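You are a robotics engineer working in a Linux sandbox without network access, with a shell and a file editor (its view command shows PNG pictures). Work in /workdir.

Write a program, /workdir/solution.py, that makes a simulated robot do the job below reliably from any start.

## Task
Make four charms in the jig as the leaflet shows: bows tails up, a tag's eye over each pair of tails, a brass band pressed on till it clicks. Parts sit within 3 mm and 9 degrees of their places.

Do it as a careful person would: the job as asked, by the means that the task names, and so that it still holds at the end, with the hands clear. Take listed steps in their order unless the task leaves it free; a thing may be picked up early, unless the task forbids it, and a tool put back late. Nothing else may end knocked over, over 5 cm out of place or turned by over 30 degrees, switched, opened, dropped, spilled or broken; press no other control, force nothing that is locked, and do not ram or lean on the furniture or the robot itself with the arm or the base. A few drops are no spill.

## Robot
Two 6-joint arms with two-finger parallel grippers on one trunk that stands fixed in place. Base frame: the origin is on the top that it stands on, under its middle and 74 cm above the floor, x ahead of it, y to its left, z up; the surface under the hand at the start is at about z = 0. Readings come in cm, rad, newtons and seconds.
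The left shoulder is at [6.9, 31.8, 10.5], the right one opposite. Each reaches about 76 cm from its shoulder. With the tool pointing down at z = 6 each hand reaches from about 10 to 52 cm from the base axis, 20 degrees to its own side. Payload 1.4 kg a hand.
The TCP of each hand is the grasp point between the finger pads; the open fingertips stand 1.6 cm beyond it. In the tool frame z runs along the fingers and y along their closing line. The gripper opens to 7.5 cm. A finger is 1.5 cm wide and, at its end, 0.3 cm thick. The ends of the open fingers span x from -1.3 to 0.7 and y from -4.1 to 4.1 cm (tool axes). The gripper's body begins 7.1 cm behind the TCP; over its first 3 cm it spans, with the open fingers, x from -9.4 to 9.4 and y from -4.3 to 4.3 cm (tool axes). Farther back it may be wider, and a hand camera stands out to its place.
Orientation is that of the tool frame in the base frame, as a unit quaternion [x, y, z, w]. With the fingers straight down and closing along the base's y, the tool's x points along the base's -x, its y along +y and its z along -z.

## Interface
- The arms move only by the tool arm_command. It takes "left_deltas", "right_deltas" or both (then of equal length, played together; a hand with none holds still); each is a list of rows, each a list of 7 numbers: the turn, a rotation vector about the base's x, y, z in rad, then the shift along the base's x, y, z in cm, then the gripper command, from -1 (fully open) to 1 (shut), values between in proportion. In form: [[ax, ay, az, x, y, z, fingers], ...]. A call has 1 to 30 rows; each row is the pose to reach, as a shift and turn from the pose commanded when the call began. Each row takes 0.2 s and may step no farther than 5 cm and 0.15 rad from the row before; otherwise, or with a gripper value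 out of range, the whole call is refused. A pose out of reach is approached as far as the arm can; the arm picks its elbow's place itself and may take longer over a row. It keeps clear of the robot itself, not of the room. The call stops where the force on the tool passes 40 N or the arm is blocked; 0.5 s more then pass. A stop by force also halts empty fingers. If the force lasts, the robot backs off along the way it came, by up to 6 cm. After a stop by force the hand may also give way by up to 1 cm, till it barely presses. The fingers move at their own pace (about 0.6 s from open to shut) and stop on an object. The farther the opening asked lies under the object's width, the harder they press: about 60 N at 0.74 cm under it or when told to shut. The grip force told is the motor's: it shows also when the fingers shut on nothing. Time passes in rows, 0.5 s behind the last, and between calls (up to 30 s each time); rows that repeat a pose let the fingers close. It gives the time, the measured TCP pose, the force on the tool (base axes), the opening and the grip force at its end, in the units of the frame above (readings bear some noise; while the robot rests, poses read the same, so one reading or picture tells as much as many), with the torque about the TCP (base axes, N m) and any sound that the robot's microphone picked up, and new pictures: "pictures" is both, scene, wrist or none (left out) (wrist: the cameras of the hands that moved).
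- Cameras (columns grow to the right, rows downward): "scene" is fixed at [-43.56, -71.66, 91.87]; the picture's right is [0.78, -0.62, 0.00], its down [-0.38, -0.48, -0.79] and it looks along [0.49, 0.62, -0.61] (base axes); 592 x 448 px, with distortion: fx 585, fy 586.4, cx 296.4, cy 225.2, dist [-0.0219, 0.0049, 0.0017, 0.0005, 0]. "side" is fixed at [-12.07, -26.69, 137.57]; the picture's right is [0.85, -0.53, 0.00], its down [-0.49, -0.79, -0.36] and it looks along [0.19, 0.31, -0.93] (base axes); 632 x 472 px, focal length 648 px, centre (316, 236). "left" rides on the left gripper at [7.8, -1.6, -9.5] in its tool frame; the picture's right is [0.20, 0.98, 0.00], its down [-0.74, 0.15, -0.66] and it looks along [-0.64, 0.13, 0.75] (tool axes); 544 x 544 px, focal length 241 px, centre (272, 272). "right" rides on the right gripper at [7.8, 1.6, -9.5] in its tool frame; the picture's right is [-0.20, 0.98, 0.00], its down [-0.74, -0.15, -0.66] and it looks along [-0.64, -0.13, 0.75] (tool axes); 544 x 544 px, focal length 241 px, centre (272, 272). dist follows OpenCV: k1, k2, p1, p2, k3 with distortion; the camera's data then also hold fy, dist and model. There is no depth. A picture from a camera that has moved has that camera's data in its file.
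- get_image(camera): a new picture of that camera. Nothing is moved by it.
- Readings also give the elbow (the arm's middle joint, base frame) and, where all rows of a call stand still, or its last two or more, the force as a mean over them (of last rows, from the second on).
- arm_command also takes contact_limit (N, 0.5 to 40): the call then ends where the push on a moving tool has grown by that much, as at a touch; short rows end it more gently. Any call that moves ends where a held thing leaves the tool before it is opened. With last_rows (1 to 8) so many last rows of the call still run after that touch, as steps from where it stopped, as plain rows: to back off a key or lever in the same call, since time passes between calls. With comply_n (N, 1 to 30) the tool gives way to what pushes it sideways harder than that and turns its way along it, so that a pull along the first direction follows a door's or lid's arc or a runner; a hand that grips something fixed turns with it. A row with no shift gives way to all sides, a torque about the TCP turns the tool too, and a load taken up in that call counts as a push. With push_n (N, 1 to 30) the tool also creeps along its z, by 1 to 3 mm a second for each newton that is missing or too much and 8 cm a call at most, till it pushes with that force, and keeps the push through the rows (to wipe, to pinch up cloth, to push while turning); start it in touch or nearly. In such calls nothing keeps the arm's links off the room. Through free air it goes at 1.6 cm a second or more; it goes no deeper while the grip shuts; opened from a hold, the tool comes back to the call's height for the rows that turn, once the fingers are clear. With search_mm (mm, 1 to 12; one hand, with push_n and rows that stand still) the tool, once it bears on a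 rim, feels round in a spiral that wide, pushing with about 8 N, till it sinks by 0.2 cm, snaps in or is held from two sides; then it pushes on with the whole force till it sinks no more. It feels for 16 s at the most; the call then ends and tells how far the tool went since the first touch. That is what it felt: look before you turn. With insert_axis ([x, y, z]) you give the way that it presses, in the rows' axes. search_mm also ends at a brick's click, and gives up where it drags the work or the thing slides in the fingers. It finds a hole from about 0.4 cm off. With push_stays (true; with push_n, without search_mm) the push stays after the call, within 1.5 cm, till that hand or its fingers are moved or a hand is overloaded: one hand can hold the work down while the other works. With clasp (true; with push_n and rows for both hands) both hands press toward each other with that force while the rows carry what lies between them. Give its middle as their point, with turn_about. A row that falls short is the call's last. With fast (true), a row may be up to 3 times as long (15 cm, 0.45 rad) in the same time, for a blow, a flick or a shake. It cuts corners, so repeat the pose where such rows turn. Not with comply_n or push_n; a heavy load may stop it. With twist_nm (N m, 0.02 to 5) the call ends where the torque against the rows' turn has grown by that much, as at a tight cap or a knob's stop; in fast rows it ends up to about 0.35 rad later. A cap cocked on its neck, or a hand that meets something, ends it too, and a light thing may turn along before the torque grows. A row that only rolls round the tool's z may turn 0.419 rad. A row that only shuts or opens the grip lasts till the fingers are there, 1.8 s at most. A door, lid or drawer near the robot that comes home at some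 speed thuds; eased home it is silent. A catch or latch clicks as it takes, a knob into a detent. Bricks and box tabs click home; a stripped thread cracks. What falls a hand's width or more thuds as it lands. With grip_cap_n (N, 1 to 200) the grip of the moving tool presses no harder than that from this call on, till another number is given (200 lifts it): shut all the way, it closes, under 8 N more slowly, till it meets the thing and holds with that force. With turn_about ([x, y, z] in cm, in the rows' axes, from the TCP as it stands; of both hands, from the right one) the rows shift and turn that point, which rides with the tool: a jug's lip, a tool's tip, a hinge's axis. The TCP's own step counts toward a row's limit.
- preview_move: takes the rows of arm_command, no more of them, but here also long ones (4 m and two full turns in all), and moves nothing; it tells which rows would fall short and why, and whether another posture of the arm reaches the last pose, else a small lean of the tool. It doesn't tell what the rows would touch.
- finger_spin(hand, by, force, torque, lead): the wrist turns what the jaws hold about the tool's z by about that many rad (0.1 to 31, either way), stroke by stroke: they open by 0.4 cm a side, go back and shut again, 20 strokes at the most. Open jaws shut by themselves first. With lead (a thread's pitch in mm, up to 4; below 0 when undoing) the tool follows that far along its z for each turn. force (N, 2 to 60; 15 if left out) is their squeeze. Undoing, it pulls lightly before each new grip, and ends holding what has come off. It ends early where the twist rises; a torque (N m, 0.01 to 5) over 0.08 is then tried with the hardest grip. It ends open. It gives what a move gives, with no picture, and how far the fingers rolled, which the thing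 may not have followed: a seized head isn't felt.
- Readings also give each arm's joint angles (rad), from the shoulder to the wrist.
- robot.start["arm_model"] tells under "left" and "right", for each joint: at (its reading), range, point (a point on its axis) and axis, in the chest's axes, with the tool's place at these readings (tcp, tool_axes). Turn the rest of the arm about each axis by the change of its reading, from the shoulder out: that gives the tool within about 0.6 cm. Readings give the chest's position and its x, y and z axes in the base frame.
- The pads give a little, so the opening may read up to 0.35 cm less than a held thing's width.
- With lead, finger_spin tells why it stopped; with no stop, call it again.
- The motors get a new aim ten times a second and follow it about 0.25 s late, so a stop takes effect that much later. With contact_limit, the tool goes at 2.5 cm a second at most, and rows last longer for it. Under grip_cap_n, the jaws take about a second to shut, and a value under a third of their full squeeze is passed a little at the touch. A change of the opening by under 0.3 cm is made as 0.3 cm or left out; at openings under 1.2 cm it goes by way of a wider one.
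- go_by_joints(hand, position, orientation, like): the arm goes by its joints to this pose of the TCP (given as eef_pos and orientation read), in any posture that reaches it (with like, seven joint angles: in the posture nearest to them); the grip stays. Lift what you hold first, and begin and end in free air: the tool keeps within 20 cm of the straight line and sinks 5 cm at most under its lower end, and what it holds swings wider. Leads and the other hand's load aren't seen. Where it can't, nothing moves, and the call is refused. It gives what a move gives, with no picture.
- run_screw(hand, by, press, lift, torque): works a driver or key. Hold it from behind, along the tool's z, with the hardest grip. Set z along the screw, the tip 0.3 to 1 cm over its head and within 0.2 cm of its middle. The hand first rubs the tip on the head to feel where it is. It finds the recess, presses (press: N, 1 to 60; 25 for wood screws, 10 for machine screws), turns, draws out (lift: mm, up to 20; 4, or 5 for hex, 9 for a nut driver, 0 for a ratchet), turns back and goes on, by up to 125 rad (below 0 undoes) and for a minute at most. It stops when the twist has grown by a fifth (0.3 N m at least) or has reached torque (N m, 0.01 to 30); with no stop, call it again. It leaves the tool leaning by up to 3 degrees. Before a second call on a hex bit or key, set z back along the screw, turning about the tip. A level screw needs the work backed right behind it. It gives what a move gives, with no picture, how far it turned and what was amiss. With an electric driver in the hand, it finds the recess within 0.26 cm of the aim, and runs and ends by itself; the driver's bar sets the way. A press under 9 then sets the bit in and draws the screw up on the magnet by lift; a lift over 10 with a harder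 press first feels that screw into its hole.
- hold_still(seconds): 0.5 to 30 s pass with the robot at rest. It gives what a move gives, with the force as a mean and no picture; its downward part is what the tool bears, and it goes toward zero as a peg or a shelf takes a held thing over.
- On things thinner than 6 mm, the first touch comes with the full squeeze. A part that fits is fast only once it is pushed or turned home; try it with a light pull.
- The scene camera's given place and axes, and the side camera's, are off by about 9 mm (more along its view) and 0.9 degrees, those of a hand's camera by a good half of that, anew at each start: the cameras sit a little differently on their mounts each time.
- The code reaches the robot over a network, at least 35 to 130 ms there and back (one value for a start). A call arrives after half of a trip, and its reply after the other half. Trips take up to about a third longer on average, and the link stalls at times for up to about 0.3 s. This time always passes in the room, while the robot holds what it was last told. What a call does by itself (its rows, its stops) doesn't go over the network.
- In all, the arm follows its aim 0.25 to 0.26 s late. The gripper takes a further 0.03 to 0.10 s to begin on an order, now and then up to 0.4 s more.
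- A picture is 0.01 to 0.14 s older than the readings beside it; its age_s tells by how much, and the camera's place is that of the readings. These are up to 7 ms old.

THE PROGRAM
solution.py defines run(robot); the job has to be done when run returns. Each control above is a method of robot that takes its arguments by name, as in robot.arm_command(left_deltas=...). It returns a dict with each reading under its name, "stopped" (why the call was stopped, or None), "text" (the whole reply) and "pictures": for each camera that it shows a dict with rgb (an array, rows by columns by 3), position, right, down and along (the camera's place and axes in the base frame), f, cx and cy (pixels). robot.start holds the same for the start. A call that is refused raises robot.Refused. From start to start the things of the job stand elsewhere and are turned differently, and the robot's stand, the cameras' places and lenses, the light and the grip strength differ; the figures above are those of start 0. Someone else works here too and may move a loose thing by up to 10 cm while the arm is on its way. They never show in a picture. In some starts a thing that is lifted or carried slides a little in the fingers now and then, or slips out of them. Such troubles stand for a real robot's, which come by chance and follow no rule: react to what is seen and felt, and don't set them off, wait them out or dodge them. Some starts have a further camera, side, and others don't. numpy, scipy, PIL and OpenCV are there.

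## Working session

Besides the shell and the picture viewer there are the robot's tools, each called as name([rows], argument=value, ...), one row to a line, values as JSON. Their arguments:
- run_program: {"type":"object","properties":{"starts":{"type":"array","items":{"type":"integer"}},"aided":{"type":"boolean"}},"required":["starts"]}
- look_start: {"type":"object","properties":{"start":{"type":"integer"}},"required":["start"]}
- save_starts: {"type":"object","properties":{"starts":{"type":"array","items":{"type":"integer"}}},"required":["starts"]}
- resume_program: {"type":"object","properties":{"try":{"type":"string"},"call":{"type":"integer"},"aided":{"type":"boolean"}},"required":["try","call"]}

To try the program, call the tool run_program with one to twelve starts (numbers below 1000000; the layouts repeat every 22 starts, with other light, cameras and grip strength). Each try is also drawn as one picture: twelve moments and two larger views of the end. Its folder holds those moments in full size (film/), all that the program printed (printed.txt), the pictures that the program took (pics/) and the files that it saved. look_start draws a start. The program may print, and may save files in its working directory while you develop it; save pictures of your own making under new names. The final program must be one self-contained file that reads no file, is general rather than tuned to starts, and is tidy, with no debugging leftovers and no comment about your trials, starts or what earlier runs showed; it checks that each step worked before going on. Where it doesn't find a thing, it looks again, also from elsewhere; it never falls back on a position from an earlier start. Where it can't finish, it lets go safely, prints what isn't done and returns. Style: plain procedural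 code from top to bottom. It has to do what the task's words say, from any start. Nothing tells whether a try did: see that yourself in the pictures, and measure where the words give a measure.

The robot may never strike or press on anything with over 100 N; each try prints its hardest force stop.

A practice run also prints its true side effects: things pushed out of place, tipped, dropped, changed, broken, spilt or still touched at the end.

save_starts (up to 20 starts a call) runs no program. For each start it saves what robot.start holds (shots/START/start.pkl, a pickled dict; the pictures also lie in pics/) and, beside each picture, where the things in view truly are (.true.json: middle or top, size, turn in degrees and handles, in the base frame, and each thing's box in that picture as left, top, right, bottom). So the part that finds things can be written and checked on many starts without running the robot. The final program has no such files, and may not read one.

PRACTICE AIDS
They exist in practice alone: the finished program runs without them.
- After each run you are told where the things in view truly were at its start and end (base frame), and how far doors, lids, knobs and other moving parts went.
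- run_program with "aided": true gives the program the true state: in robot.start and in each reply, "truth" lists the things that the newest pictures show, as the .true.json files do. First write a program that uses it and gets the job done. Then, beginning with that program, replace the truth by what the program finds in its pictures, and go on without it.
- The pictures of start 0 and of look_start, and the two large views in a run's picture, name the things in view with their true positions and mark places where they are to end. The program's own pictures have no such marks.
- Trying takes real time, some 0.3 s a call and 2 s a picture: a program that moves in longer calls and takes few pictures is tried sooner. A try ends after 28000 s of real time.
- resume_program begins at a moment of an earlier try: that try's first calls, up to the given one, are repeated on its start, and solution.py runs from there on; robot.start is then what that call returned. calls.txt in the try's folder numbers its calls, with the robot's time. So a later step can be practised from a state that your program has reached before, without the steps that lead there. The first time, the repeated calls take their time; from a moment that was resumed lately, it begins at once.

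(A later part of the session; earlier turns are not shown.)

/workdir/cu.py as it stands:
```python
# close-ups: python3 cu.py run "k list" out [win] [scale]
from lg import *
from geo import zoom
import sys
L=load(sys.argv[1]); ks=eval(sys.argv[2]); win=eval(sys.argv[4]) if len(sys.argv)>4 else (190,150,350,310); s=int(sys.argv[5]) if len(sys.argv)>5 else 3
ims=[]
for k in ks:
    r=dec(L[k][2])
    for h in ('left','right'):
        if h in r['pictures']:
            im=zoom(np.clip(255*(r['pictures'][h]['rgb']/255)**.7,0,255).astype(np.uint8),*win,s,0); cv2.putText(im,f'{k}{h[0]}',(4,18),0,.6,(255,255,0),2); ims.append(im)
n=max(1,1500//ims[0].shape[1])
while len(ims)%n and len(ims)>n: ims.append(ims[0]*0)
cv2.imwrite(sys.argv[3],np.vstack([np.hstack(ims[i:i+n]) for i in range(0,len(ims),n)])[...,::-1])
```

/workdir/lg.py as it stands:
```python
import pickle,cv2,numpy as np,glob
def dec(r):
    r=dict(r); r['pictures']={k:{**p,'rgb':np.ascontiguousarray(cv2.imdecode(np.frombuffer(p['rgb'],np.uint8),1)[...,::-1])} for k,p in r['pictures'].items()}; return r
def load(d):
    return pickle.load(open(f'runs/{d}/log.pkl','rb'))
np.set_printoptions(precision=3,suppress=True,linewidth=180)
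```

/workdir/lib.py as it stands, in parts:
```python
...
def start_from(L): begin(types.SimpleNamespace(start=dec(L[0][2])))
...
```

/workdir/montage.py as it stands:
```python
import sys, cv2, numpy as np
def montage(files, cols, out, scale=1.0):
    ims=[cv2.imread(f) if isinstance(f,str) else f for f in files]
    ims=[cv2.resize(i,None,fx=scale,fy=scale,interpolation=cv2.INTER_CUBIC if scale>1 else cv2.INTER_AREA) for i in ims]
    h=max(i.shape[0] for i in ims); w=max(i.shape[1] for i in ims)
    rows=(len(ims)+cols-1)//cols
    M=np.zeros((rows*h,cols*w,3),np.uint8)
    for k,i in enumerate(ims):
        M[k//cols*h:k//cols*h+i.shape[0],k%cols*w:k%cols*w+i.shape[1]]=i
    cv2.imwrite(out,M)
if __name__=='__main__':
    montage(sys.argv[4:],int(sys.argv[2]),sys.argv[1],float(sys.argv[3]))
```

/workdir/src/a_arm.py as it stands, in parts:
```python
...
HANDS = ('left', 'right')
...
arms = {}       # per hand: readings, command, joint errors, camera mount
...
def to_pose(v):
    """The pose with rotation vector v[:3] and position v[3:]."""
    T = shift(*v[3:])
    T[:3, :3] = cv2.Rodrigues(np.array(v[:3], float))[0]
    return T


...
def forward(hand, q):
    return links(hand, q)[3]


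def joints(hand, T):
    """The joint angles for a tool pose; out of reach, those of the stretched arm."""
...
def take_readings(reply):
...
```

View /workdir/v/a.png

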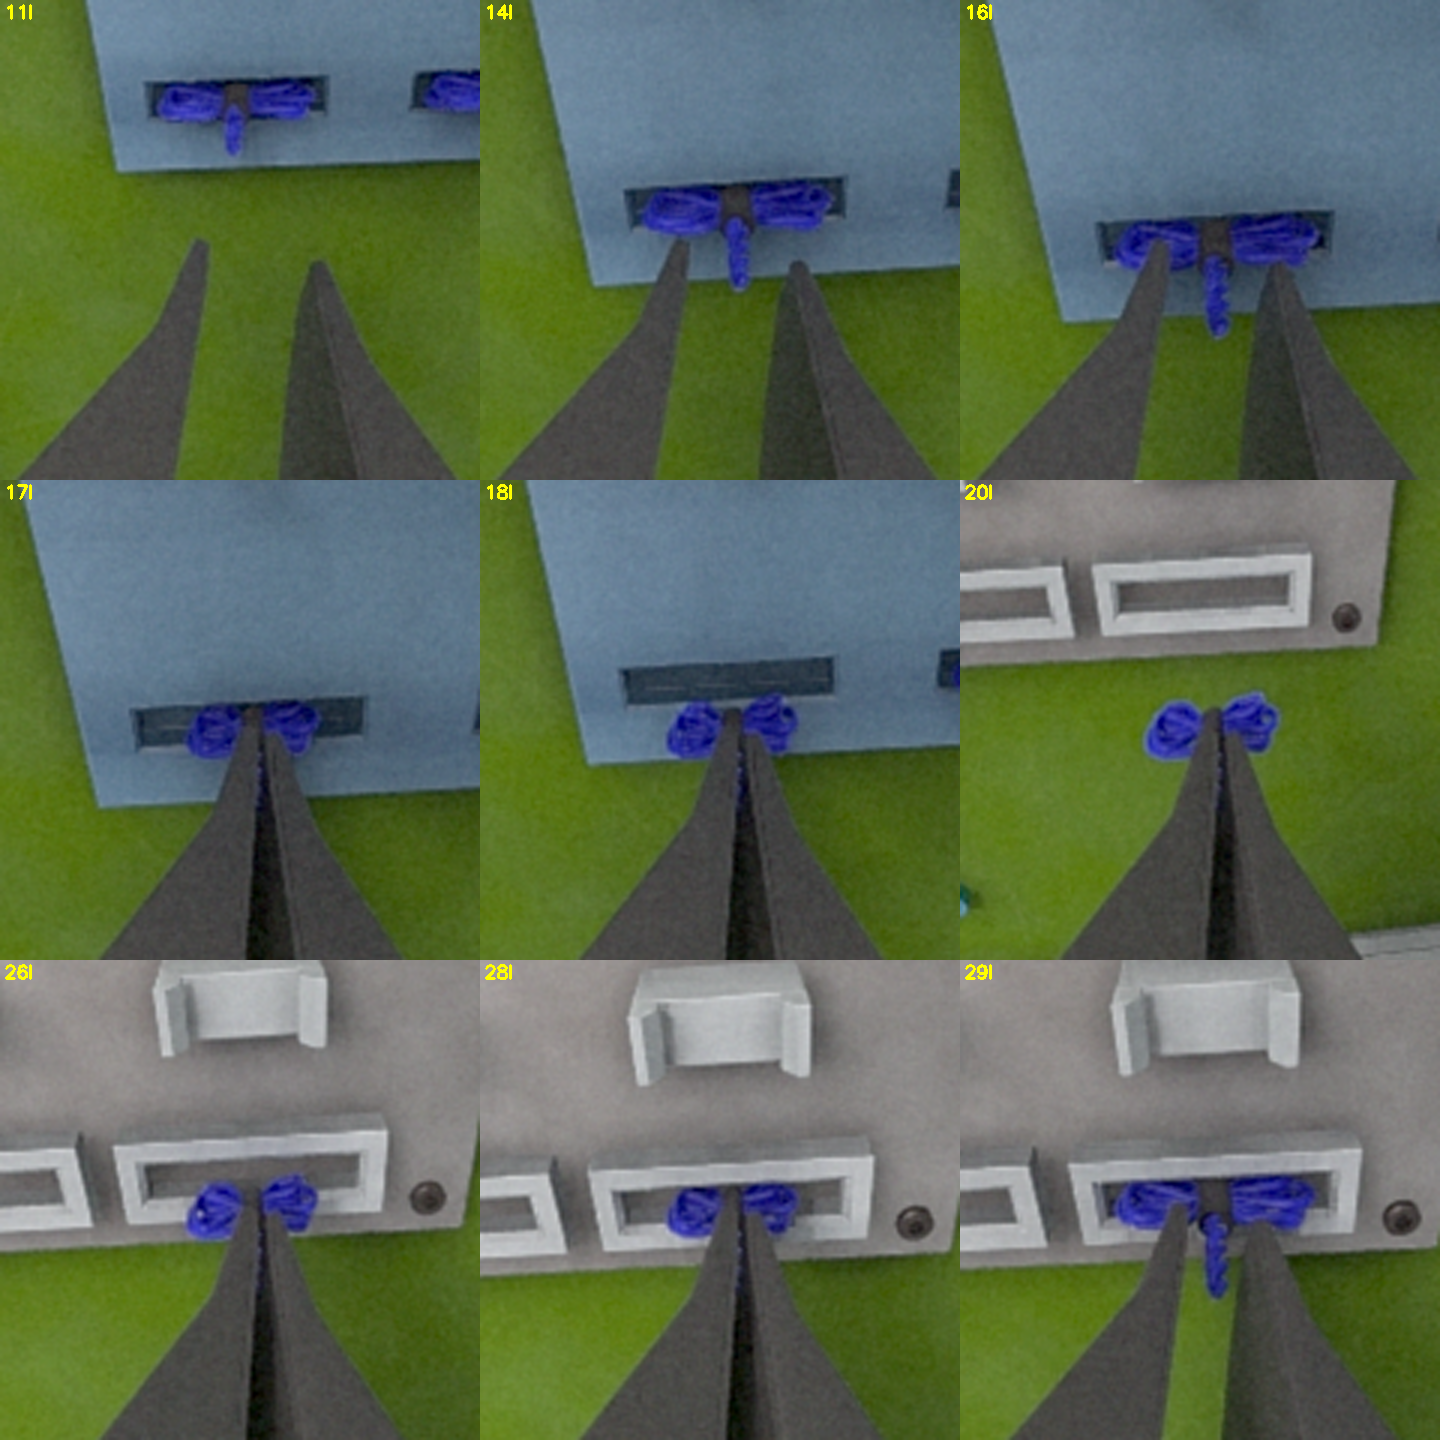

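View /workdir/v/b.png

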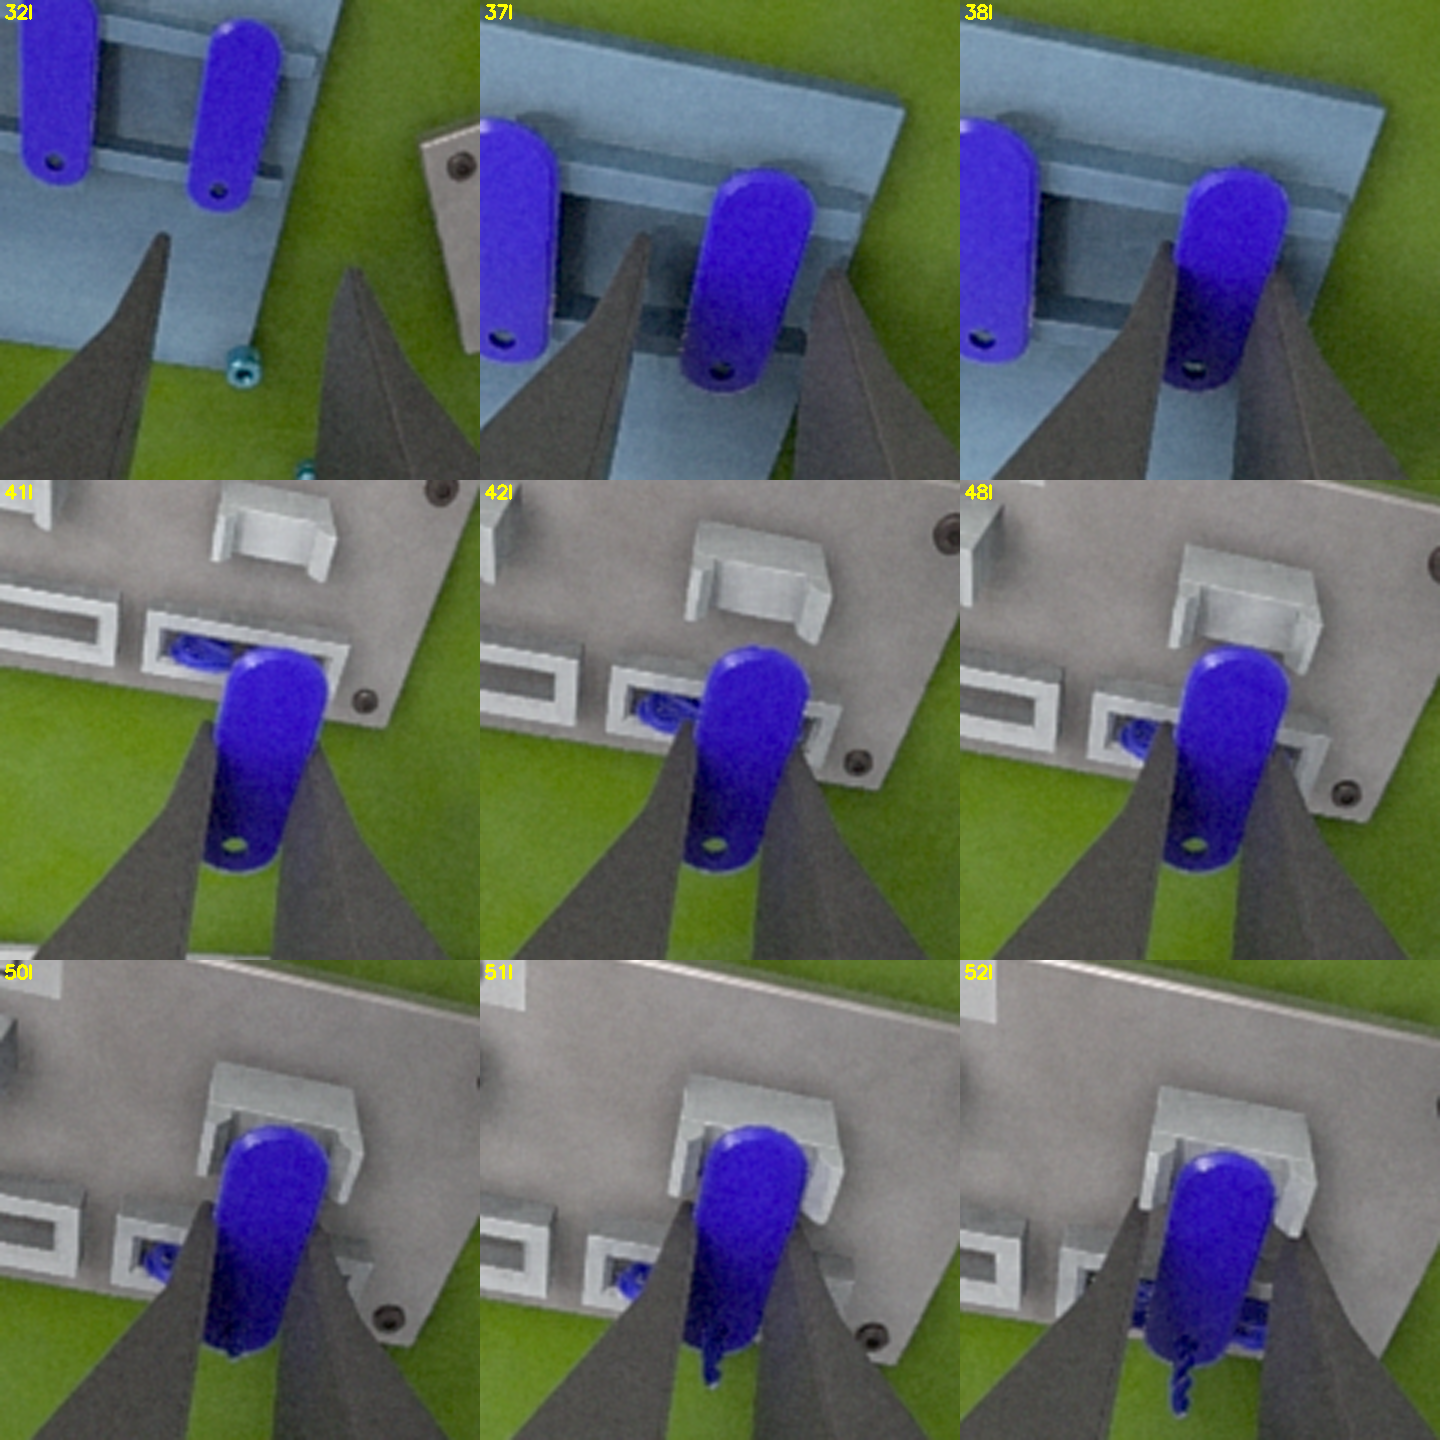

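View /workdir/v/c.png

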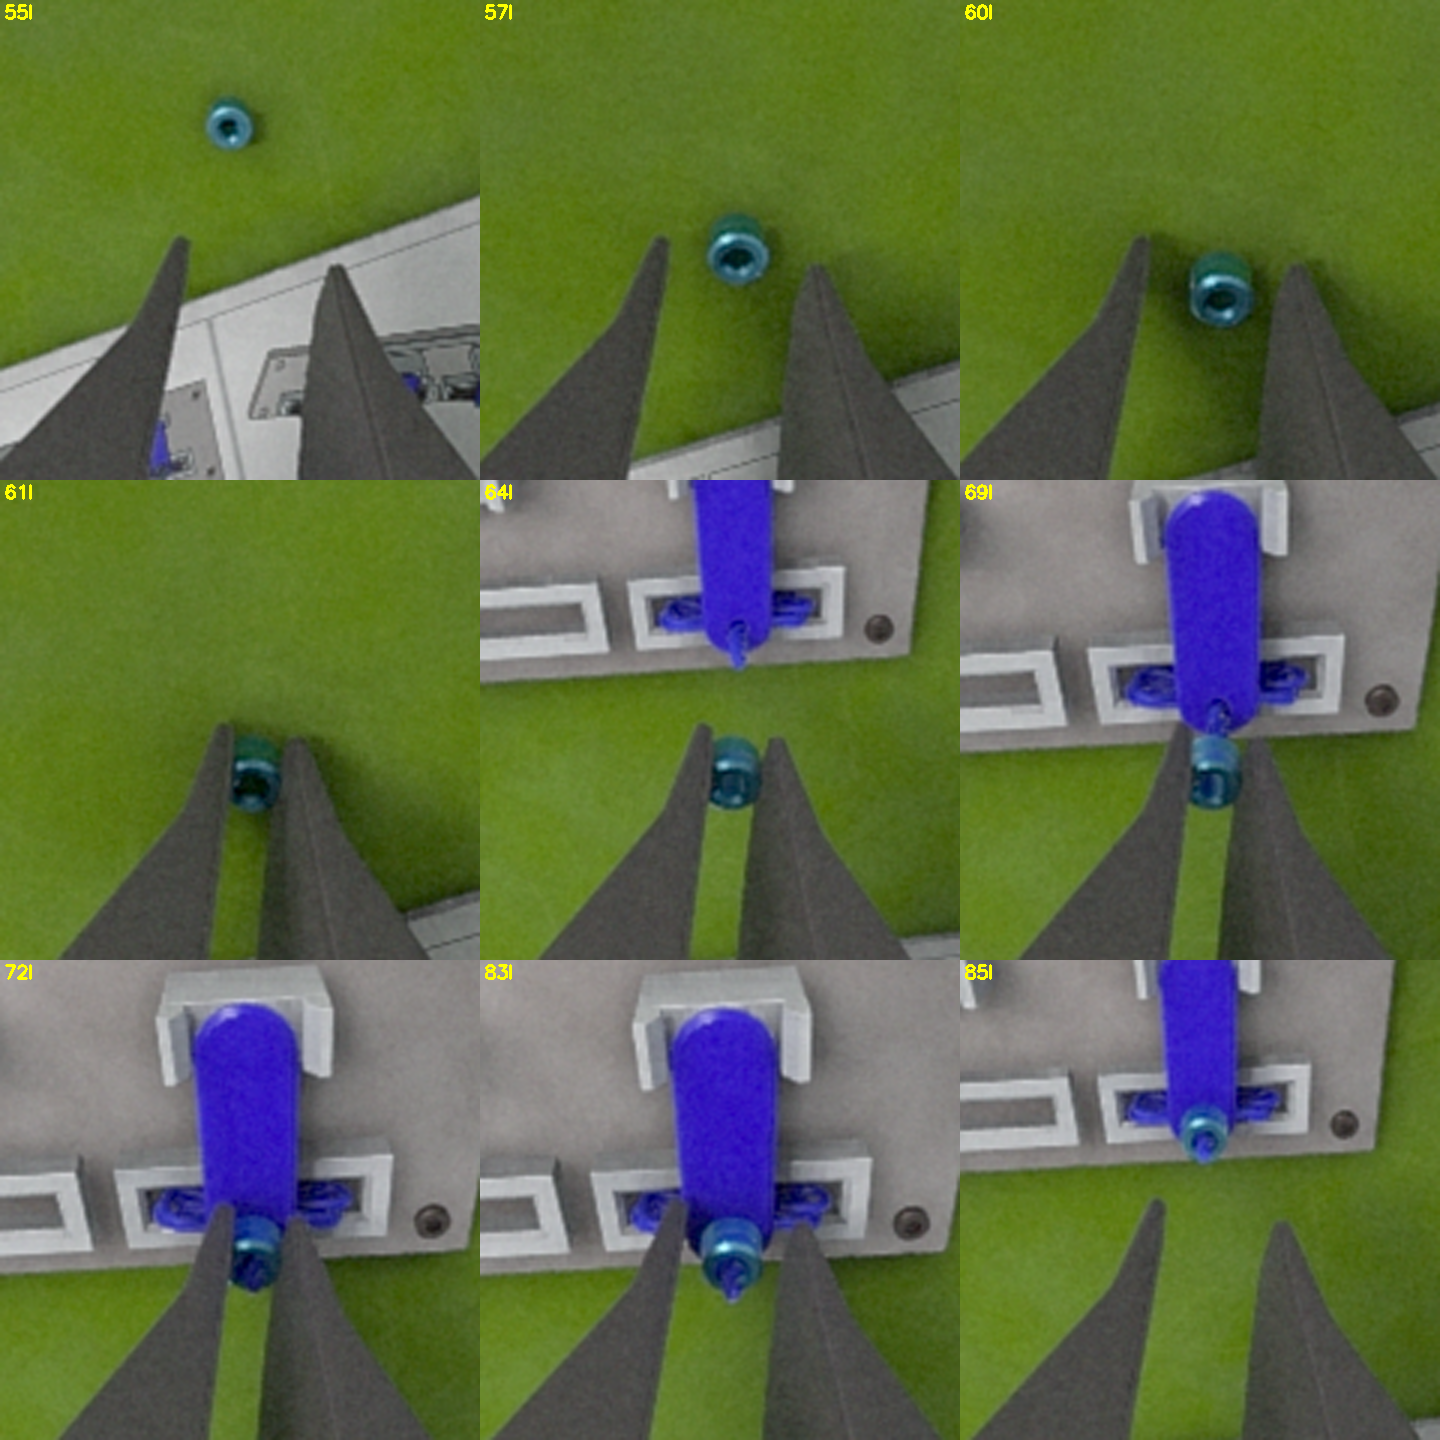

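```bash
cd /workdir && sed -i 's/\[\.\.\.,::-1\])$/)/' cu.py && tail -1 cu.py && cat > jf.py <<'E'
from lib import *
import sys
def history(L):
    start_from(L); aim={h:arms[h]['read'] for h in HANDS}; H={h:[] for h in HANDS}
    for k,(m,kw,r) in enumerate(L[1:],1):
        if 'time' not in r: continue
        prev={h:arms[h]['q'] for h in HANDS}; take_readings(r)
        for h in HANDS:
            if h+'_deltas' in kw:
                qs=[joints(h,aim[h])]
                for row in kw[h+'_deltas']:
                    T=to_pose(np.r_[row[:3],0,0,0])@aim[h]; T[:3,3]=aim[h][:3,3]+row[3:6]; qs.append(joints(h,T))
                aim[h]=arms[h]['read'] if r['stopped'] else T
                H[h].append(dict(k=k,qs=np.array(qs),q0=prev[h],q=arms[h]['q'],F=arms[h]['force'],stopped=r['stopped']))
    return H
if __name__=='__main__':
    H=history(load(sys.argv[1]))
    np.set_printoptions(precision=1,formatter={'float':lambda x:'%6.1f'%x})
    for e in H['left'][4:70]:
        print('%2d'%e['k'],len(e['qs'])-1,'cmd',1000*(e['qs'][-1]-e['qs'][0]),'mov',1000*(e['q']-e['q0']),'lag',1000*(e['qs'][-1]-e['q']))
E
python3 jf.py 008_start0
```

```text
cv2.imwrite(sys.argv[3],np.vstack([np.hstack(ims[i:i+n]) for i in range(0,len(ims),n)]))
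 6 6 cmd [-523.6   31.4  146.6  101.3   -0.0   -0.0] mov [-525.2   22.6  143.4   90.4   -3.0    2.1] lag [   1.6    6.8    4.4   -1.3   -0.7    2.8]
 7 14 cmd [1931.1   -5.7    1.6  -13.5    9.4   75.7] mov [1927.7    0.8    4.1   -9.4    6.0   76.8] lag [   5.0    0.3    1.9   -5.3    2.7    1.7]
 9 3 cmd [   0.0  -31.4 -146.6 -101.3    0.0    0.0] mov [  12.0  -23.7 -143.2  -99.0    6.6   11.6] lag [  -6.0   -7.0   -1.3   -7.3   -2.1   -9.0]
11 5 cmd [-322.6   68.3  327.2 -115.1    0.8   48.0] mov [-310.7   58.2  315.2 -117.7    1.2   55.0] lag [ -18.0    3.0   10.7   -4.9   -2.3  -14.2]
12 3 cmd [ -37.5   26.9  166.1 -181.7  -21.9  -30.2] mov [ -47.1   21.1  173.2 -179.2  -19.9  -34.7] lag [  -8.4    8.8    3.7   -7.3   -4.3   -9.7]
13 1 cmd [   7.3   10.7   -9.7    1.6   -6.1    1.5] mov [   0.5   13.6   -1.4   -0.7   -3.3    0.5] lag [  -1.6    5.9   -4.6   -5.0   -7.1   -8.6]
14 1 cmd [   5.6   -0.8  -10.7    5.5   -4.8   -0.9] mov [   3.9    3.6  -10.6    0.9   -6.6   -3.9] lag [   0.1    1.5   -4.7   -0.4   -5.3   -5.5]
15 1 cmd [   3.8   11.3   46.5  -58.8    0.7    2.7] mov [   2.8   11.3   36.0  -51.1    1.1    0.9] lag [   1.1    1.6    5.9   -8.1   -5.7   -3.7]
16 1 cmd [   3.1   -1.2   12.0  -11.4    0.2    1.0] mov [   3.3   -0.3   13.8  -15.4    0.5   -0.9] lag [   0.8    0.7    4.1   -4.1   -6.1   -1.8]
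17 1 cmd [   0.0    0.0    0.0    0.0    0.0    0.0] mov [  -0.2   -1.2    3.6    1.0   -3.0    1.7] lag [   1.1    1.9    0.6   -5.1   -3.1   -3.5]
18 3 cmd [  -0.0  -23.6  -60.1   83.8    0.0   -0.0] mov [  -0.0  -15.6  -55.1   72.7   -0.6   -4.0] lag [   1.1   -6.1   -4.5    6.0   -2.5    0.5]
19 3 cmd [  -2.4  -31.0 -149.9  180.9    0.0   -2.4] mov [   0.5  -31.9 -146.1  180.0   -0.5   -1.5] lag [  -1.8   -5.2   -8.2    7.0   -2.0   -0.5]
20 8 cmd [-707.5   24.4  -10.0  -16.9   27.8   -7.8] mov [-707.5   19.0  -20.7   -5.3   24.9  -10.2] lag [  -1.9    0.3    2.4   -4.7    0.9    1.9]
21 3 cmd [  -5.5   29.4  148.0 -174.6    0.7    0.9] mov [  -0.9   26.2  144.2 -176.4   -0.5    5.3] lag [  -6.5    3.5    6.3   -2.9    2.0   -2.5]
22 1 cmd [  -3.0    5.6    2.9    2.5    0.4   -5.6] mov [  -3.0    7.4    3.0   -0.5    0.8   -3.0] lag [  -6.4    1.7    6.2    0.1    1.6   -5.1]
23 1 cmd [  -1.5    6.9   21.8  -26.9    0.4   -2.5] mov [  -4.6    4.3   22.0  -22.4    0.3   -4.6] lag [  -3.3    4.2    6.0   -4.4    1.7   -3.1]
24 1 cmd [   2.7    3.0   -0.6   -4.4    1.0    1.2] mov [   1.3    2.7   -0.2   -2.5    0.0    1.3] lag [  -1.9    4.5    5.6   -6.3    2.7   -3.2]
25 1 cmd [   2.0    0.9   -0.6   -1.7    0.3    0.1] mov [   2.2    5.6    0.1   -1.7    0.3    0.3] lag [  -2.2   -0.2    4.8   -6.2    2.7   -3.3]
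26 1 cmd [   1.3   -5.0   -1.3    0.6   -0.3   -0.3] mov [   0.7   -0.8    0.4   -1.7    1.8    0.7] lag [  -1.6   -4.4    3.1   -3.9    0.5   -4.4]
27 2 cmd [   1.2    3.3   17.6  -24.4   -1.1   -0.8] mov [   1.8    1.2   10.4   -9.6    0.2    1.9] lag [  -2.3   -2.2   10.3  -18.7   -0.8   -7.1]
28 2 cmd [   1.3    9.2   21.8  -36.6   -2.0   -2.7] mov [  -0.5    0.3   25.5  -33.7   -0.7   -2.9] lag [  -0.4    6.7    6.7  -21.6   -2.0   -7.0]
29 1 cmd [   0.0    0.0    0.0    0.0    0.0    0.0] mov [  -1.8   -0.7    7.0  -18.3   -1.1   -3.8] lag [   1.3    7.4   -0.4   -3.3   -1.0   -3.2]
30 3 cmd [   0.0  -28.5  -75.8  104.3    0.0    0.0] mov [   4.0  -19.0  -75.4  104.4    0.9    2.0] lag [  -2.7   -2.1   -0.8   -3.3   -1.9   -5.2]
31 3 cmd [   0.0  -26.4 -135.8  162.3    0.0    0.0] mov [   3.8  -30.4 -126.7  157.1    0.0    3.8] lag [  -6.5    1.8   -9.9    1.8   -1.9   -9.0]
32 8 cmd [-925.1  561.5 -688.8  128.2    2.7 -614.5] mov [-922.5  555.1 -679.4  114.0    1.4 -612.7] lag [  -9.1    8.2  -19.2   16.1   -0.6  -10.9]
33 3 cmd [  -6.3   21.0  182.2 -205.5   15.0   -7.0] mov [ -10.3   23.2  168.1 -196.3    9.4  -10.4] lag [  -5.1    6.0   -5.2    6.9    5.0   -7.5]
34 1 cmd [  -0.1   -4.6   18.9  -16.3    5.4    2.2] mov [   0.6    2.5   11.9  -10.7    7.3   -1.9] lag [  -5.8   -1.1    1.8    1.4    3.0   -3.4]
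35 1 cmd [   1.2    6.2   48.3  -58.4   -1.3    3.2] mov [  -3.6    0.5   53.9  -60.1   -0.5   -1.2] lag [  -1.0    4.7   -3.8    3.1    2.2    1.0]
36 1 cmd [   3.3    6.3   -6.5    2.2    1.2    2.9] mov [   1.0    3.2    1.0   -0.1    1.8    1.0] lag [   1.4    7.7  -11.3    5.5    1.6    3.0]
37 1 cmd [   3.1    3.2   -7.5    3.2    0.8    2.0] mov [   1.3    5.6   -9.8    2.9   -1.5    1.3] lag [   3.1    5.3   -9.0    5.7    3.9    3.7]
38 1 cmd [   0.0    0.0    0.0    0.0    0.0    0.0] mov [   0.9    0.6   -0.9    0.3    0.0    0.9] lag [   2.2    4.7   -8.1    5.4    3.9    2.8]
39 3 cmd [  -0.0  -16.4  -55.6   72.0    0.0    0.0] mov [  -0.3   -7.8  -50.6   68.4   -0.7   -0.2] lag [   2.5   -3.8  -13.1    9.0    4.6    3.0]
40 3 cmd [   0.2  -15.8 -213.0  228.7   -0.0    0.2] mov [   0.5  -20.7 -202.4  221.9   -1.5    0.5] lag [   2.3    1.1  -23.6   15.9    6.1    2.7]
41 10 cmd [ 944.3 -716.8  851.3 -188.6  -22.7  390.9] mov [ 945.2 -707.3  819.6 -168.4  -16.0  397.8] lag [   1.4   -8.4    8.0   -4.2   -0.6   -4.2]
42 2 cmd [   5.0   26.6  124.4 -148.3    1.4   -5.0] mov [   1.3   20.9  118.0 -142.5   -3.0   -8.6] lag [   5.1   -2.7   14.4  -10.1    3.8   -0.6]
43 1 cmd [   5.5    9.0    5.5   -4.9    7.3    3.9] mov [  10.3    8.2   15.5   -9.0    9.3    4.0] lag [   0.2   -1.9    4.4   -6.0    1.8   -0.7]
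44 1 cmd [  -1.1   11.0   13.4  -24.4    5.3    3.5] mov [  -0.4    3.7   10.6  -21.2    4.8    1.4] lag [  -0.5    5.4    7.2   -9.1    2.2    1.3]
45 1 cmd [   2.0    8.0    0.7   -2.6    4.7    4.3] mov [  -1.2   11.5    4.8   -6.0   -0.0    4.9] lag [   2.7    2.0    3.1   -5.8    7.0    0.7]
46 1 cmd [   4.4   -2.3   -4.2    4.4    7.9    2.4] mov [   3.3    0.7   -0.6    0.5    8.4    1.1] lag [   3.8   -1.1   -0.5   -1.9    6.5    2.0]
47 1 cmd [   5.0   -2.2   -4.3    4.9    2.8    1.9] mov [   5.7   -0.7   -4.1    6.9    0.7    5.7] lag [   3.1   -2.5   -0.8   -3.9    8.6   -1.9]
48 1 cmd [   1.8   -1.4   -1.5   -0.2    4.8   -1.6] mov [   2.0   -3.7   -2.3   -1.6    8.7   -4.3] lag [   2.8   -0.2    0.0   -2.4    4.7    0.8]
49 3 cmd [   1.1   13.4   27.1  -35.1   -2.3    3.3] mov [  -0.4    5.0   23.0  -34.3    1.0    1.5] lag [   4.3    8.2    4.2   -3.3    1.4    2.6]
50 3 cmd [   1.3   19.0   29.7  -35.5   -0.4    3.7] mov [   3.8   16.1   30.6  -34.3    0.3    4.0] lag [   1.8   11.1    3.4   -4.5    0.8    2.4]
51 3 cmd [  -0.2   13.6   22.9  -35.2    0.8    2.4] mov [   3.8   18.8   18.8  -33.4    1.1    9.9] lag [  -2.2    6.0    7.5   -6.3    0.5   -5.1]
52 1 cmd [   0.0    0.0    0.0    0.0    0.0    0.0] mov [  -0.1    5.3    5.4   -2.4   -0.7    2.0] lag [  -2.1    0.7    2.1   -3.9    1.2   -7.0]
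53 3 cmd [  -0.0  -31.9  -76.9  108.7    0.0   -0.0] mov [   0.8  -33.5  -69.3  104.8    0.4    0.8] lag [  -2.9    2.4   -5.5   -0.0    0.9   -7.8]
54 3 cmd [   3.4  -34.3 -155.6  190.1    0.1    3.4] mov [   2.2  -35.0 -149.5  184.5    0.1    0.2] lag [  -1.7    3.0  -11.7    5.6    0.9   -4.6]
55 5 cmd [-240.1  711.0 -836.5  155.0  -29.1  267.7] mov [-236.7  713.5 -836.2  148.8  -22.0  262.4] lag [  -5.0    0.5  -12.0   11.7   -6.2    0.7]
56 4 cmd [ -17.9   38.9  212.1 -253.2   -5.8  -11.8] mov [ -16.6   32.5  195.2 -237.1   -5.7   -4.0] lag [  -6.3    6.8    5.0   -4.3   -6.4   -7.1]
57 1 cmd [  -0.7   12.9   12.4  -15.3   -0.3   -7.4] mov [  -4.3   15.8   10.0  -11.8    0.1  -12.4] lag [  -2.7    3.9    7.3   -7.8   -6.8   -2.2]
58 1 cmd [   1.9   12.4   38.8  -54.8   -0.2    4.2] mov [   0.1    8.4   29.8  -40.2   -0.3   -0.5] lag [  -1.0    7.9   16.3  -22.4   -6.7    2.4]
59 1 cmd [   2.7    4.5    8.7  -14.4    0.6    5.1] mov [  -3.1   -1.9   15.2  -14.3   -6.3    1.4] lag [   4.8   14.3    9.8  -22.5    0.1    6.2]
60 1 cmd [   6.8    7.8   -7.6    1.7    7.2    4.4] mov [   4.2    1.9   -3.2    3.0    2.3    0.3] lag [   7.5   20.2    5.5  -23.8    5.0   10.3]
61 1 cmd [   0.0    0.0    0.0    0.0    0.0    0.0] mov [   0.2    3.2    1.9   -1.6    2.6    0.2] lag [   7.3   16.9    3.5  -22.2    2.3   10.1]
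62 3 cmd [   0.0  -18.5  -51.9   70.5    0.0    0.0] mov [   5.5   -1.4  -44.2   43.7   -0.3    5.5] lag [   1.8   -0.2   -4.2    4.6    2.6    4.6]
63 4 cmd [  -0.2  -24.7 -266.7  291.4    0.0   -0.2] mov [   0.4  -17.3 -264.9  288.4   -1.0    2.3] lag [   1.3   -7.6   -6.0    7.6    3.6    2.2]
64 6 cmd [ 191.9 -625.3  791.6 -169.2   -2.9  -63.4] mov [ 189.0 -623.7  777.9 -155.3   -4.0  -62.0] lag [   4.2   -9.2    7.6   -6.3    4.8    0.8]
65 2 cmd [   4.1   14.1  109.6 -126.7    2.3   -2.8] mov [   0.8    0.1  114.5 -126.8    0.8   -3.5] lag [   7.5    4.8    2.8   -6.2    6.3    1.5]
66 1 cmd [   3.3   14.7   -4.2    0.8    3.6    1.8] mov [   5.0   12.1    2.6   -2.8    1.2    1.0] lag [   5.8    7.4   -4.0   -2.6    8.7    2.3]
67 1 cmd [  -0.8    9.8   17.2  -26.2    2.4    1.3] mov [   1.3   14.8   10.5  -25.6    4.0    3.2] lag [   3.7    2.4    2.7   -3.2    7.1    0.3]
68 1 cmd [  -2.4   -4.6    7.4   -1.7   -0.6   -1.4] mov [  -1.8    2.1    2.3    1.7   -1.4   -1.7] lag [   3.1   -4.3    7.8   -6.6    7.9    0.6]
69 1 cmd [  -2.9   -5.7    2.9   -1.0   -0.1   -1.3] mov [  -2.2    0.7    0.9    0.4    0.2   -0.2] lag [   2.4  -10.8    9.8   -8.0    7.7   -0.4]
70 2 cmd [  -1.9    1.5   24.9  -32.0    0.1   -0.6] mov [  -0.8   -4.4   27.5  -31.0   -0.7    1.2] lag [   1.3   -4.9    7.3   -9.0    8.5   -2.2]
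71 2 cmd [  -2.3   12.6   17.3  -28.1    2.7   -1.2] mov [   1.5    2.0   21.2  -29.8    5.4   -0.2] lag [  -2.5    5.7    3.3   -7.3    5.7   -3.1]
72 2 cmd [  -2.5   14.8    8.8  -15.5   -3.2   -2.1] mov [  -0.6   17.6   10.8  -15.7   -6.9   -0.8] lag [  -4.4    2.8    1.4   -7.0    9.3   -4.4]
73 1 cmd [  -2.1    1.8   10.3  -17.5    3.5   -1.9] mov [  -0.8    1.1   -0.8   -0.6    2.0    1.5] lag [  -5.8    3.5   12.4  -23.9   10.9   -7.8]
```

```bash
cd /workdir && python3 - <<'E'
from jf import *
L=load('008_start0'); H=history(L)
np.set_printoptions(precision=1,formatter={'float':lambda x:'%6.1f'%x})
for e in H['left'][68:]:
    T=forward('left',e['q'])
    print('%2d'%e['k'],'lag',1000*(e['qs'][-1]-e['q']),'F',e['F'],'tq',np.array(L[e['k']][2]['left_torque'])*10,'tilt',np.degrees(T[:2,2]),T[:3,3]*10)
print(L[80][2]['text'])
print({k:v for k,v in L[80][2].items() if k not in('pictures','text')})
for k in (16,17,18,20,26,28,29,31,37,38,39,41,48,51,52,54,60,61,62,64,69,72,79,80,83,85):
    print(k,[(t['name'][:9],t['centre'],t.get('turn'),{a:b for a,b in t.items() if a not in ('name','centre','turn','box','size')}) for t in L[k][2]['truth'] if np.hypot(*(np.array(t['centre'][:2])-L[k][2]['left_eef_pos'][:2]))<4])
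E
```

```text
72 lag [  -4.4    2.8    1.4   -7.0    9.3   -4.4] F [  -1.4    1.9    1.5] tq [  -0.4   -0.1   -0.1] tilt [  -0.2   -0.3] [ 266.7  246.8   49.0]
73 lag [  -5.8    3.5   12.4  -23.9   10.9   -7.8] F [   1.0    0.2    3.4] tq [   0.2    0.4    0.2] tilt [  -0.2   -0.4] [ 266.9  246.3   48.9]
74 lag [  -5.9   10.8   21.0  -37.9   11.0   -5.7] F [   0.9    1.5    7.7] tq [  -0.6    0.2   -0.2] tilt [  -0.1   -0.5] [ 266.8  246.3   48.6]
75 lag [  -6.7   16.7   31.7  -54.4   11.0   -6.4] F [   1.1    0.7   11.6] tq [  -0.1    0.3    0.0] tilt [  -0.1   -0.5] [ 266.8  246.5   48.5]
76 lag [  -5.3   24.3   40.2  -68.5   11.2   -5.1] F [   2.9    1.2   14.0] tq [  -0.4    0.2   -0.7] tilt [   0.0   -0.5] [ 266.7  246.2   48.2]
77 lag [  -6.2   39.2   43.0  -78.3   12.0   -5.9] F [   1.4    0.3   17.2] tq [   0.2   -0.2    0.1] tilt [   0.5   -0.5] [ 266.5  246.6   48.0]
78 lag [  -6.0   46.3   52.3  -94.7   12.0   -5.7] F [  -0.7    1.5   20.8] tq [  -0.1   -0.4    0.0] tilt [   0.5   -0.5] [ 266.3  246.6   47.8]
79 lag [  -4.8   52.6   62.3 -111.0   12.0   -4.5] F [   1.4    1.5   22.7] tq [   0.0    0.1    0.1] tilt [   0.5   -0.5] [ 266.3  246.3   47.6]
80 lag [  -4.6   59.8   67.3 -121.3   14.2   -4.3] F [   0.6    0.4   25.3] tq [  -0.9   -0.1   -0.3] tilt [   0.6   -0.5] [ 266.4  246.6   46.3]
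81 lag [  -4.4   62.3   72.3 -138.8   13.2   -4.2] F [   0.6    1.5   28.0] tq [  -0.7   -0.3   -0.1] tilt [   0.1   -0.4] [ 264.5  246.9   44.4]
82 lag [  -3.7    9.9    7.0   -5.1    3.1   -1.7] F [   0.8   -0.1    3.6] tq [  -0.1   -0.3    0.0] tilt [   0.8   -0.4] [ 266.4  247.8   47.9]
83 lag [  -1.8    9.3    7.2   -4.7    3.1    0.2] F [  -1.2    0.4    1.0] tq [   0.2    0.2    0.0] tilt [   0.8   -0.4] [ 266.4  247.3   47.8]
84 lag [  -5.3   -3.3   -7.3    4.2    3.4   -3.3] F [  -0.2    0.2   -1.0] tq [   0.1   -0.3    0.2] tilt [  -0.2   -0.1] [ 264.1  248.9   67.1]
85 lag [  -2.0    2.4   -9.2    0.4    3.4   -0.1] F [  -2.3    0.7   -3.2] tq [  -0.3   -0.7    0.2] tilt [  -0.2   -0.1] [ 262.5  248.3  108.0]
86 lag [  -1.4    0.4   -4.9    0.2    3.6    0.5] F [  -0.9    0.5   -1.1] tq [   0.2   -0.3    0.2] tilt [  -0.1   -0.1] [ 263.5  247.9  108.5]
time: 103.2
left_eef_pos: [26.64, 24.66, 4.63]
left_orientation: [0.169, 0.986, -0.003, 0.006]
left_contact_force: [0.6, 0.4, 25.3]
left_torque: [-0.09, -0.01, -0.03]
left_finger_gap: 1.1
left_finger_force: 60.1
left_joint angles: [0.265, -0.017, 0.0, 2.159, 0.988, 1.566, -0.075]
left_elbow: [7.5, 29.62, 36.9]
right_eef_pos: [24.32, -47.92, 20.27]
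right_orientation: [0.381, 0.912, -0.06, 0.141]
right_contact_force: [1.0, -1.0, -0.5]
right_torque: [0.03, 0.03, -0.05]
right_finger_gap: 7.51
right_finger_force: 0.0
right_joint angles: [-0.771, -0.129, 0.0, 1.625, 1.339, 1.58, 0.021]
right_elbow: [5.0, -28.99, 36.7]
left joints allow a turn about the tool's z of: [2.094, -2.269]
chest position: [-0.0, -0.01, 10.49]
chest axes: [[1.0, 0.0, 0.0002], [0.0, 1.0, 0.0002], [-0.0002, -0.0002, 1.0]]
heard: snap
{'stopped': None, 'time': 103.2, 'left_eef_pos': [26.64, 24.66, 4.63], 'left_orientation': [0.169, 0.986, -0.003, 0.006], 'left_contact_force': [0.6, 0.4, 25.3], 'left_torque': [-0.09, -0.01, -0.03], 'left_finger_gap': 1.1, 'left_finger_force': 60.1, 'left_joint angles': [0.265, -0.017, 0.0, 2.159, 0.988, 1.566, -0.075], 'left_elbow': [7.5, 29.62, 36.9], 'right_eef_pos': [24.32, -47.92, 20.27], 'right_orientation': [0.381, 0.912, -0.06, 0.141], 'right_contact_force': [1.0, -1.0, -0.5], 'right_torque': [0.03, 0.03, -0.05], 'right_finger_gap': 7.51, 'right_finger_force': 0.0, 'right_joint angles': [-0.771, -0.129, 0.0, 1.625, 1.339, 1.58, 0.021], 'right_elbow': [5.0, -28.99, 36.7], "left joints allow a turn about the tool's z of": [2.094, -2.269], 'chest position': [-0.0, -0.01, 10.49], 'chest axes': [[1.0, 0.0, 0.0002], [0.0, 1.0, 0.0002], [-0.0002, -0.0002, 1.0]], 'heard': 'snap', 'truth': [{'name': 'stiff-tailed bow', 'centre': [15.5, 41.3, 2.8], 'size': [4.6, 0.8, 4.0], 'yaw': -50.0, 'tilt': 0, 'foot_top_z': [0.8, 4.8]}, {'name': 'blank tag', 'centre': [25.0, 24.8, 2.8], 'size': [5.2, 1.8, 0.3], 'yaw': -2.0, 'tilt': 0, 'foot_top_z': [2.6, 2.9]}, {'name': 'stiff-tailed bow', 'centre': [20.1, 35.8, 2.8], 'size': [4.6, 0.8, 4.0], 'yaw': -50.0, 'tilt': 0, 'foot_top_z': [0.8, 4.8]}, {'name': 'blank tag', 'centre': [15.3,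 -8.3, 2.0], 'size': [5.2, 1.8, 0.3], 'yaw': -32.0, 'tilt': 0, 'foot_top_z': [1.8, 2.1]}, {'name': 'stiff-tailed bow', 'centre': [20.4, 45.4, 2.8], 'size': [4.6, 0.8, 4.0], 'yaw': -50.0, 'tilt': 0, 'foot_top_z': [0.8, 4.8]}, {'name': 'blank tag', 'centre': [12.9, -12.0, 2.0], 'size': [5.2, 1.8, 0.3], 'yaw': -32.0, 'tilt': 0, 'foot_top_z': [1.8, 2.1]}, {'name': 'stiff-tailed bow', 'centre': [26.8, 24.8, 2.8], 'size': [4.6, 0.8, 4.0], 'yaw': -90.0, 'tilt': 1, 'foot_top_z': [0.8, 4.8]}, {'name': 'blank tag', 'centre': [10.6, -15.7, 2.0], 'size': [5.2, 1.8, 0.3], 'yaw': -32.0, 'tilt': 0, 'foot_top_z': [1.8, 2.1]}, {'name': 'brass crimp band', 'centre': [33.8, -7.3, 0.5], 'size': [1.2, 1.2, 1.0], 'yaw': 39.0, 'tilt': 0, 'foot_top_z': [0.0, 1.0]}, {'name': 'brass crimp band', 'centre': [26.2, -7.4, 1.3], 'size': [1.2, 1.2, 1.0], 'yaw': -97.0, 'tilt': 0, 'foot_top_z': [0.8, 1.8]}, {'name': 'brass crimp band', 'centre': [26.8, 24.8, 3.4], 'size': [1.2, 1.2, 1.0], 'yaw': 35.0, 'tilt': 1, 'foot_top_z': [2.9, 3.9]}, {'name': 'brass crimp band', 'centre': [37.3, 3.7, 0.5], 'size': [1.2, 1.2, 1.0], 'yaw': 178.0, 'tilt': 0, 'foot_top_z': [0.0, 1.0]}, {'name': 'bow holder', 'centre': [20.2, 40.6, 0.8], 'size': [14.4, 10.4, 1.6], 'yaw': -50.0, 'tilt': 0, 'foot_top_z': [0.0, 1.6]}, {'name': 'leaflet', 'centre': [53.8, 19.2, 13.3], 'size': [42.0, 19.3, 26.5], 'yaw': -83.0, 'tilt': 0, 'foot_top_z': [0.0, 26.5]}, {'name': 'tag rest', 'centre': [16.7, -11.7, 0.9], 'size': [17.6, 13.2, 1.8], 'yaw': -122.0, 'tilt': 0, 'foot_top_z': [0.0, 1.8]}, {'name': 'dish', 'centre': [27.1, -86.0, 1.3], 'size': [15.0, 11.0, 2.5], 'yaw': 0.0, 'tilt': 0, 'foot_top_z': [0.0, 2.5]}]}
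16 [('stiff-tai', [25.0, 39.9, 2.8], None, {'yaw': -50.0, 'tilt': 0, 'foot_top_z': [0.8, 4.8]})]
17 [('stiff-tai', [25.0, 39.9, 2.8], None, {'yaw': -54.0, 'tilt': 1, 'foot_top_z': [0.8, 4.8]})]
18 [('stiff-tai', [25.0, 39.9, 4.5], None, {'yaw': -54.0, 'tilt': 1, 'foot_top_z': [2.5, 6.5]})]
20 [('stiff-tai', [27.1, 25.0, 9.0], None, {'yaw': -93.0, 'tilt': 0, 'foot_top_z': [7.0, 11.0]})]
26 [('stiff-tai', [27.0, 24.9, 3.7], None, {'yaw': -94.0, 'tilt': 0, 'foot_top_z': [1.7, 5.7]})]
28 [('stiff-tai', [26.9, 24.9, 2.8], None, {'yaw': -95.0, 'tilt': 0, 'foot_top_z': [0.8, 4.8]})]
29 [('stiff-tai', [26.9, 24.9, 2.8], None, {'yaw': -91.0, 'tilt': 0, 'foot_top_z': [0.8, 4.8]})]
31 [('stiff-tai', [26.9, 24.9, 2.8], None, {'yaw': -91.0, 'tilt': 0, 'foot_top_z': [0.8, 4.8]})]
37 [('blank tag', [17.6, -4.5, 2.0], None, {'yaw': -32.0, 'tilt': 0, 'foot_top_z': [1.8, 2.1]}), ('blank tag', [15.3, -8.3, 2.0], None, {'yaw': -32.0, 'tilt': 0, 'foot_top_z': [1.8, 2.1]})]
38 [('blank tag', [17.5, -4.6, 2.0], None, {'yaw': -33.0, 'tilt': 0, 'foot_top_z': [1.8, 2.1]}), ('blank tag', [15.3, -8.3, 2.0], None, {'yaw': -32.0, 'tilt': 0, 'foot_top_z': [1.8, 2.1]})]
39 [('blank tag', [17.5, -4.5, 3.5], None, {'yaw': -33.0, 'tilt': 1, 'foot_top_z': [3.3, 3.7]}), ('blank tag', [15.3, -8.3, 2.0], None, {'yaw': -32.0, 'tilt': 0, 'foot_top_z': [1.8, 2.1]})]
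41 [('blank tag', [24.6, 24.8, 9.7], None, {'yaw': -2.0, 'tilt': 4, 'foot_top_z': [9.4, 10.0]}), ('stiff-tai', [26.9, 24.9, 2.8], None, {'yaw': -91.0, 'tilt': 0, 'foot_top_z': [0.8, 4.8]})]
48 [('blank tag', [24.7, 24.8, 5.4], None, {'yaw': -1.0, 'tilt': 3, 'foot_top_z': [5.1, 5.7]}), ('stiff-tai', [26.9, 24.9, 2.8], None, {'yaw': -91.0, 'tilt': 0, 'foot_top_z': [0.8, 4.8]})]
51 [('blank tag', [24.8, 24.9, 2.9], None, {'yaw': -1.0, 'tilt': 3, 'foot_top_z': [2.6, 3.2]}), ('stiff-tai', [26.7, 24.9, 2.8], None, {'yaw': -90.0, 'tilt': 7, 'foot_top_z': [0.8, 4.9]})]
52 [('blank tag', [25.0, 24.9, 2.8], None, {'yaw': -1.0, 'tilt': 0, 'foot_top_z': [2.6, 2.9]}), ('stiff-tai', [26.9, 24.9, 2.8], None, {'yaw': -90.0, 'tilt': 0, 'foot_top_z': [0.8, 4.8]})]
54 [('blank tag', [25.0, 24.9, 2.8], None, {'yaw': -1.0, 'tilt': 0, 'foot_top_z': [2.6, 2.9]}), ('stiff-tai', [26.9, 24.9, 2.8], None, {'yaw': -90.0, 'tilt': 0, 'foot_top_z': [0.8, 4.8]})]
60 [('brass cri', [39.4, 14.2, 0.5], None, {'yaw': 19.0, 'tilt': 0, 'foot_top_z': [0.0, 1.0]})]
61 [('brass cri', [39.3, 14.0, 0.5], None, {'yaw': 20.0, 'tilt': 0, 'foot_top_z': [0.0, 1.0]})]
62 [('brass cri', [39.7, 14.0, 1.6], None, {'yaw': 20.0, 'tilt': 0, 'foot_top_z': [1.1, 2.1]})]
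64 [('blank tag', [25.0, 24.9, 2.8], None, {'yaw': -1.0, 'tilt': 0, 'foot_top_z': [2.6, 2.9]}), ('stiff-tai', [26.9, 24.9, 2.8], None, {'yaw': -90.0, 'tilt': 0, 'foot_top_z': [0.8, 4.8]}), ('brass cri', [26.9, 24.6, 9.3], None, {'yaw': 34.0, 'tilt': 0, 'foot_top_z': [8.8, 9.8]})]
69 [('blank tag', [25.0, 24.9, 2.8], None, {'yaw': -1.0, 'tilt': 0, 'foot_top_z': [2.6, 2.9]}), ('stiff-tai', [26.9, 24.9, 2.8], None, {'yaw': -90.0, 'tilt': 0, 'foot_top_z': [0.8, 4.8]}), ('brass cri', [26.9, 24.7, 5.3], None, {'yaw': 35.0, 'tilt': 0, 'foot_top_z': [4.8, 5.9]})]
72 [('blank tag', [25.0, 24.8, 2.8], None, {'yaw': -2.0, 'tilt': 0, 'foot_top_z': [2.6, 2.9]}), ('stiff-tai', [26.9, 24.8, 2.8], None, {'yaw': -90.0, 'tilt': 1, 'foot_top_z': [0.8, 4.8]}), ('brass cri', [26.8, 24.8, 3.6], None, {'yaw': 35.0, 'tilt': 0, 'foot_top_z': [3.1, 4.1]})]
79 [('blank tag', [25.0, 24.8, 2.8], None, {'yaw': -2.0, 'tilt': 0, 'foot_top_z': [2.6, 2.9]}), ('stiff-tai', [26.9, 24.8, 2.8], None, {'yaw': -90.0, 'tilt': 0, 'foot_top_z': [0.8, 4.8]}), ('brass cri', [26.8, 24.8, 3.5], None, {'yaw': 35.0, 'tilt': 1, 'foot_top_z': [3.0, 4.0]})]
80 [('blank tag', [25.0, 24.8, 2.8], None, {'yaw': -2.0, 'tilt': 0, 'foot_top_z': [2.6, 2.9]}), ('stiff-tai', [26.8, 24.8, 2.8], None, {'yaw': -90.0, 'tilt': 1, 'foot_top_z': [0.8, 4.8]}), ('brass cri', [26.8, 24.8, 3.4], None, {'yaw': 35.0, 'tilt': 1, 'foot_top_z': [2.9, 3.9]})]
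83 [('blank tag', [25.0, 24.8, 2.8], None, {'yaw': -2.0, 'tilt': 0, 'foot_top_z': [2.6, 2.9]}), ('stiff-tai', [26.9, 24.8, 2.8], None, {'yaw': -90.0, 'tilt': 0, 'foot_top_z': [0.8, 4.8]}), ('brass cri', [26.9, 24.8, 3.5], None, {'yaw': 35.0, 'tilt': 0, 'foot_top_z': [3.0, 4.0]})]
85 [('blank tag', [25.0, 24.8, 2.8], None, {'yaw': -2.0, 'tilt': 0, 'foot_top_z': [2.6, 2.9]}), ('stiff-tai', [26.9, 24.8, 2.8], None, {'yaw': -90.0, 'tilt': 0, 'foot_top_z': [0.8, 4.8]}), ('brass cri', [26.9, 24.8, 3.5], None, {'yaw': 35.0, 'tilt': 0, 'foot_top_z': [3.0, 4.0]})]
```

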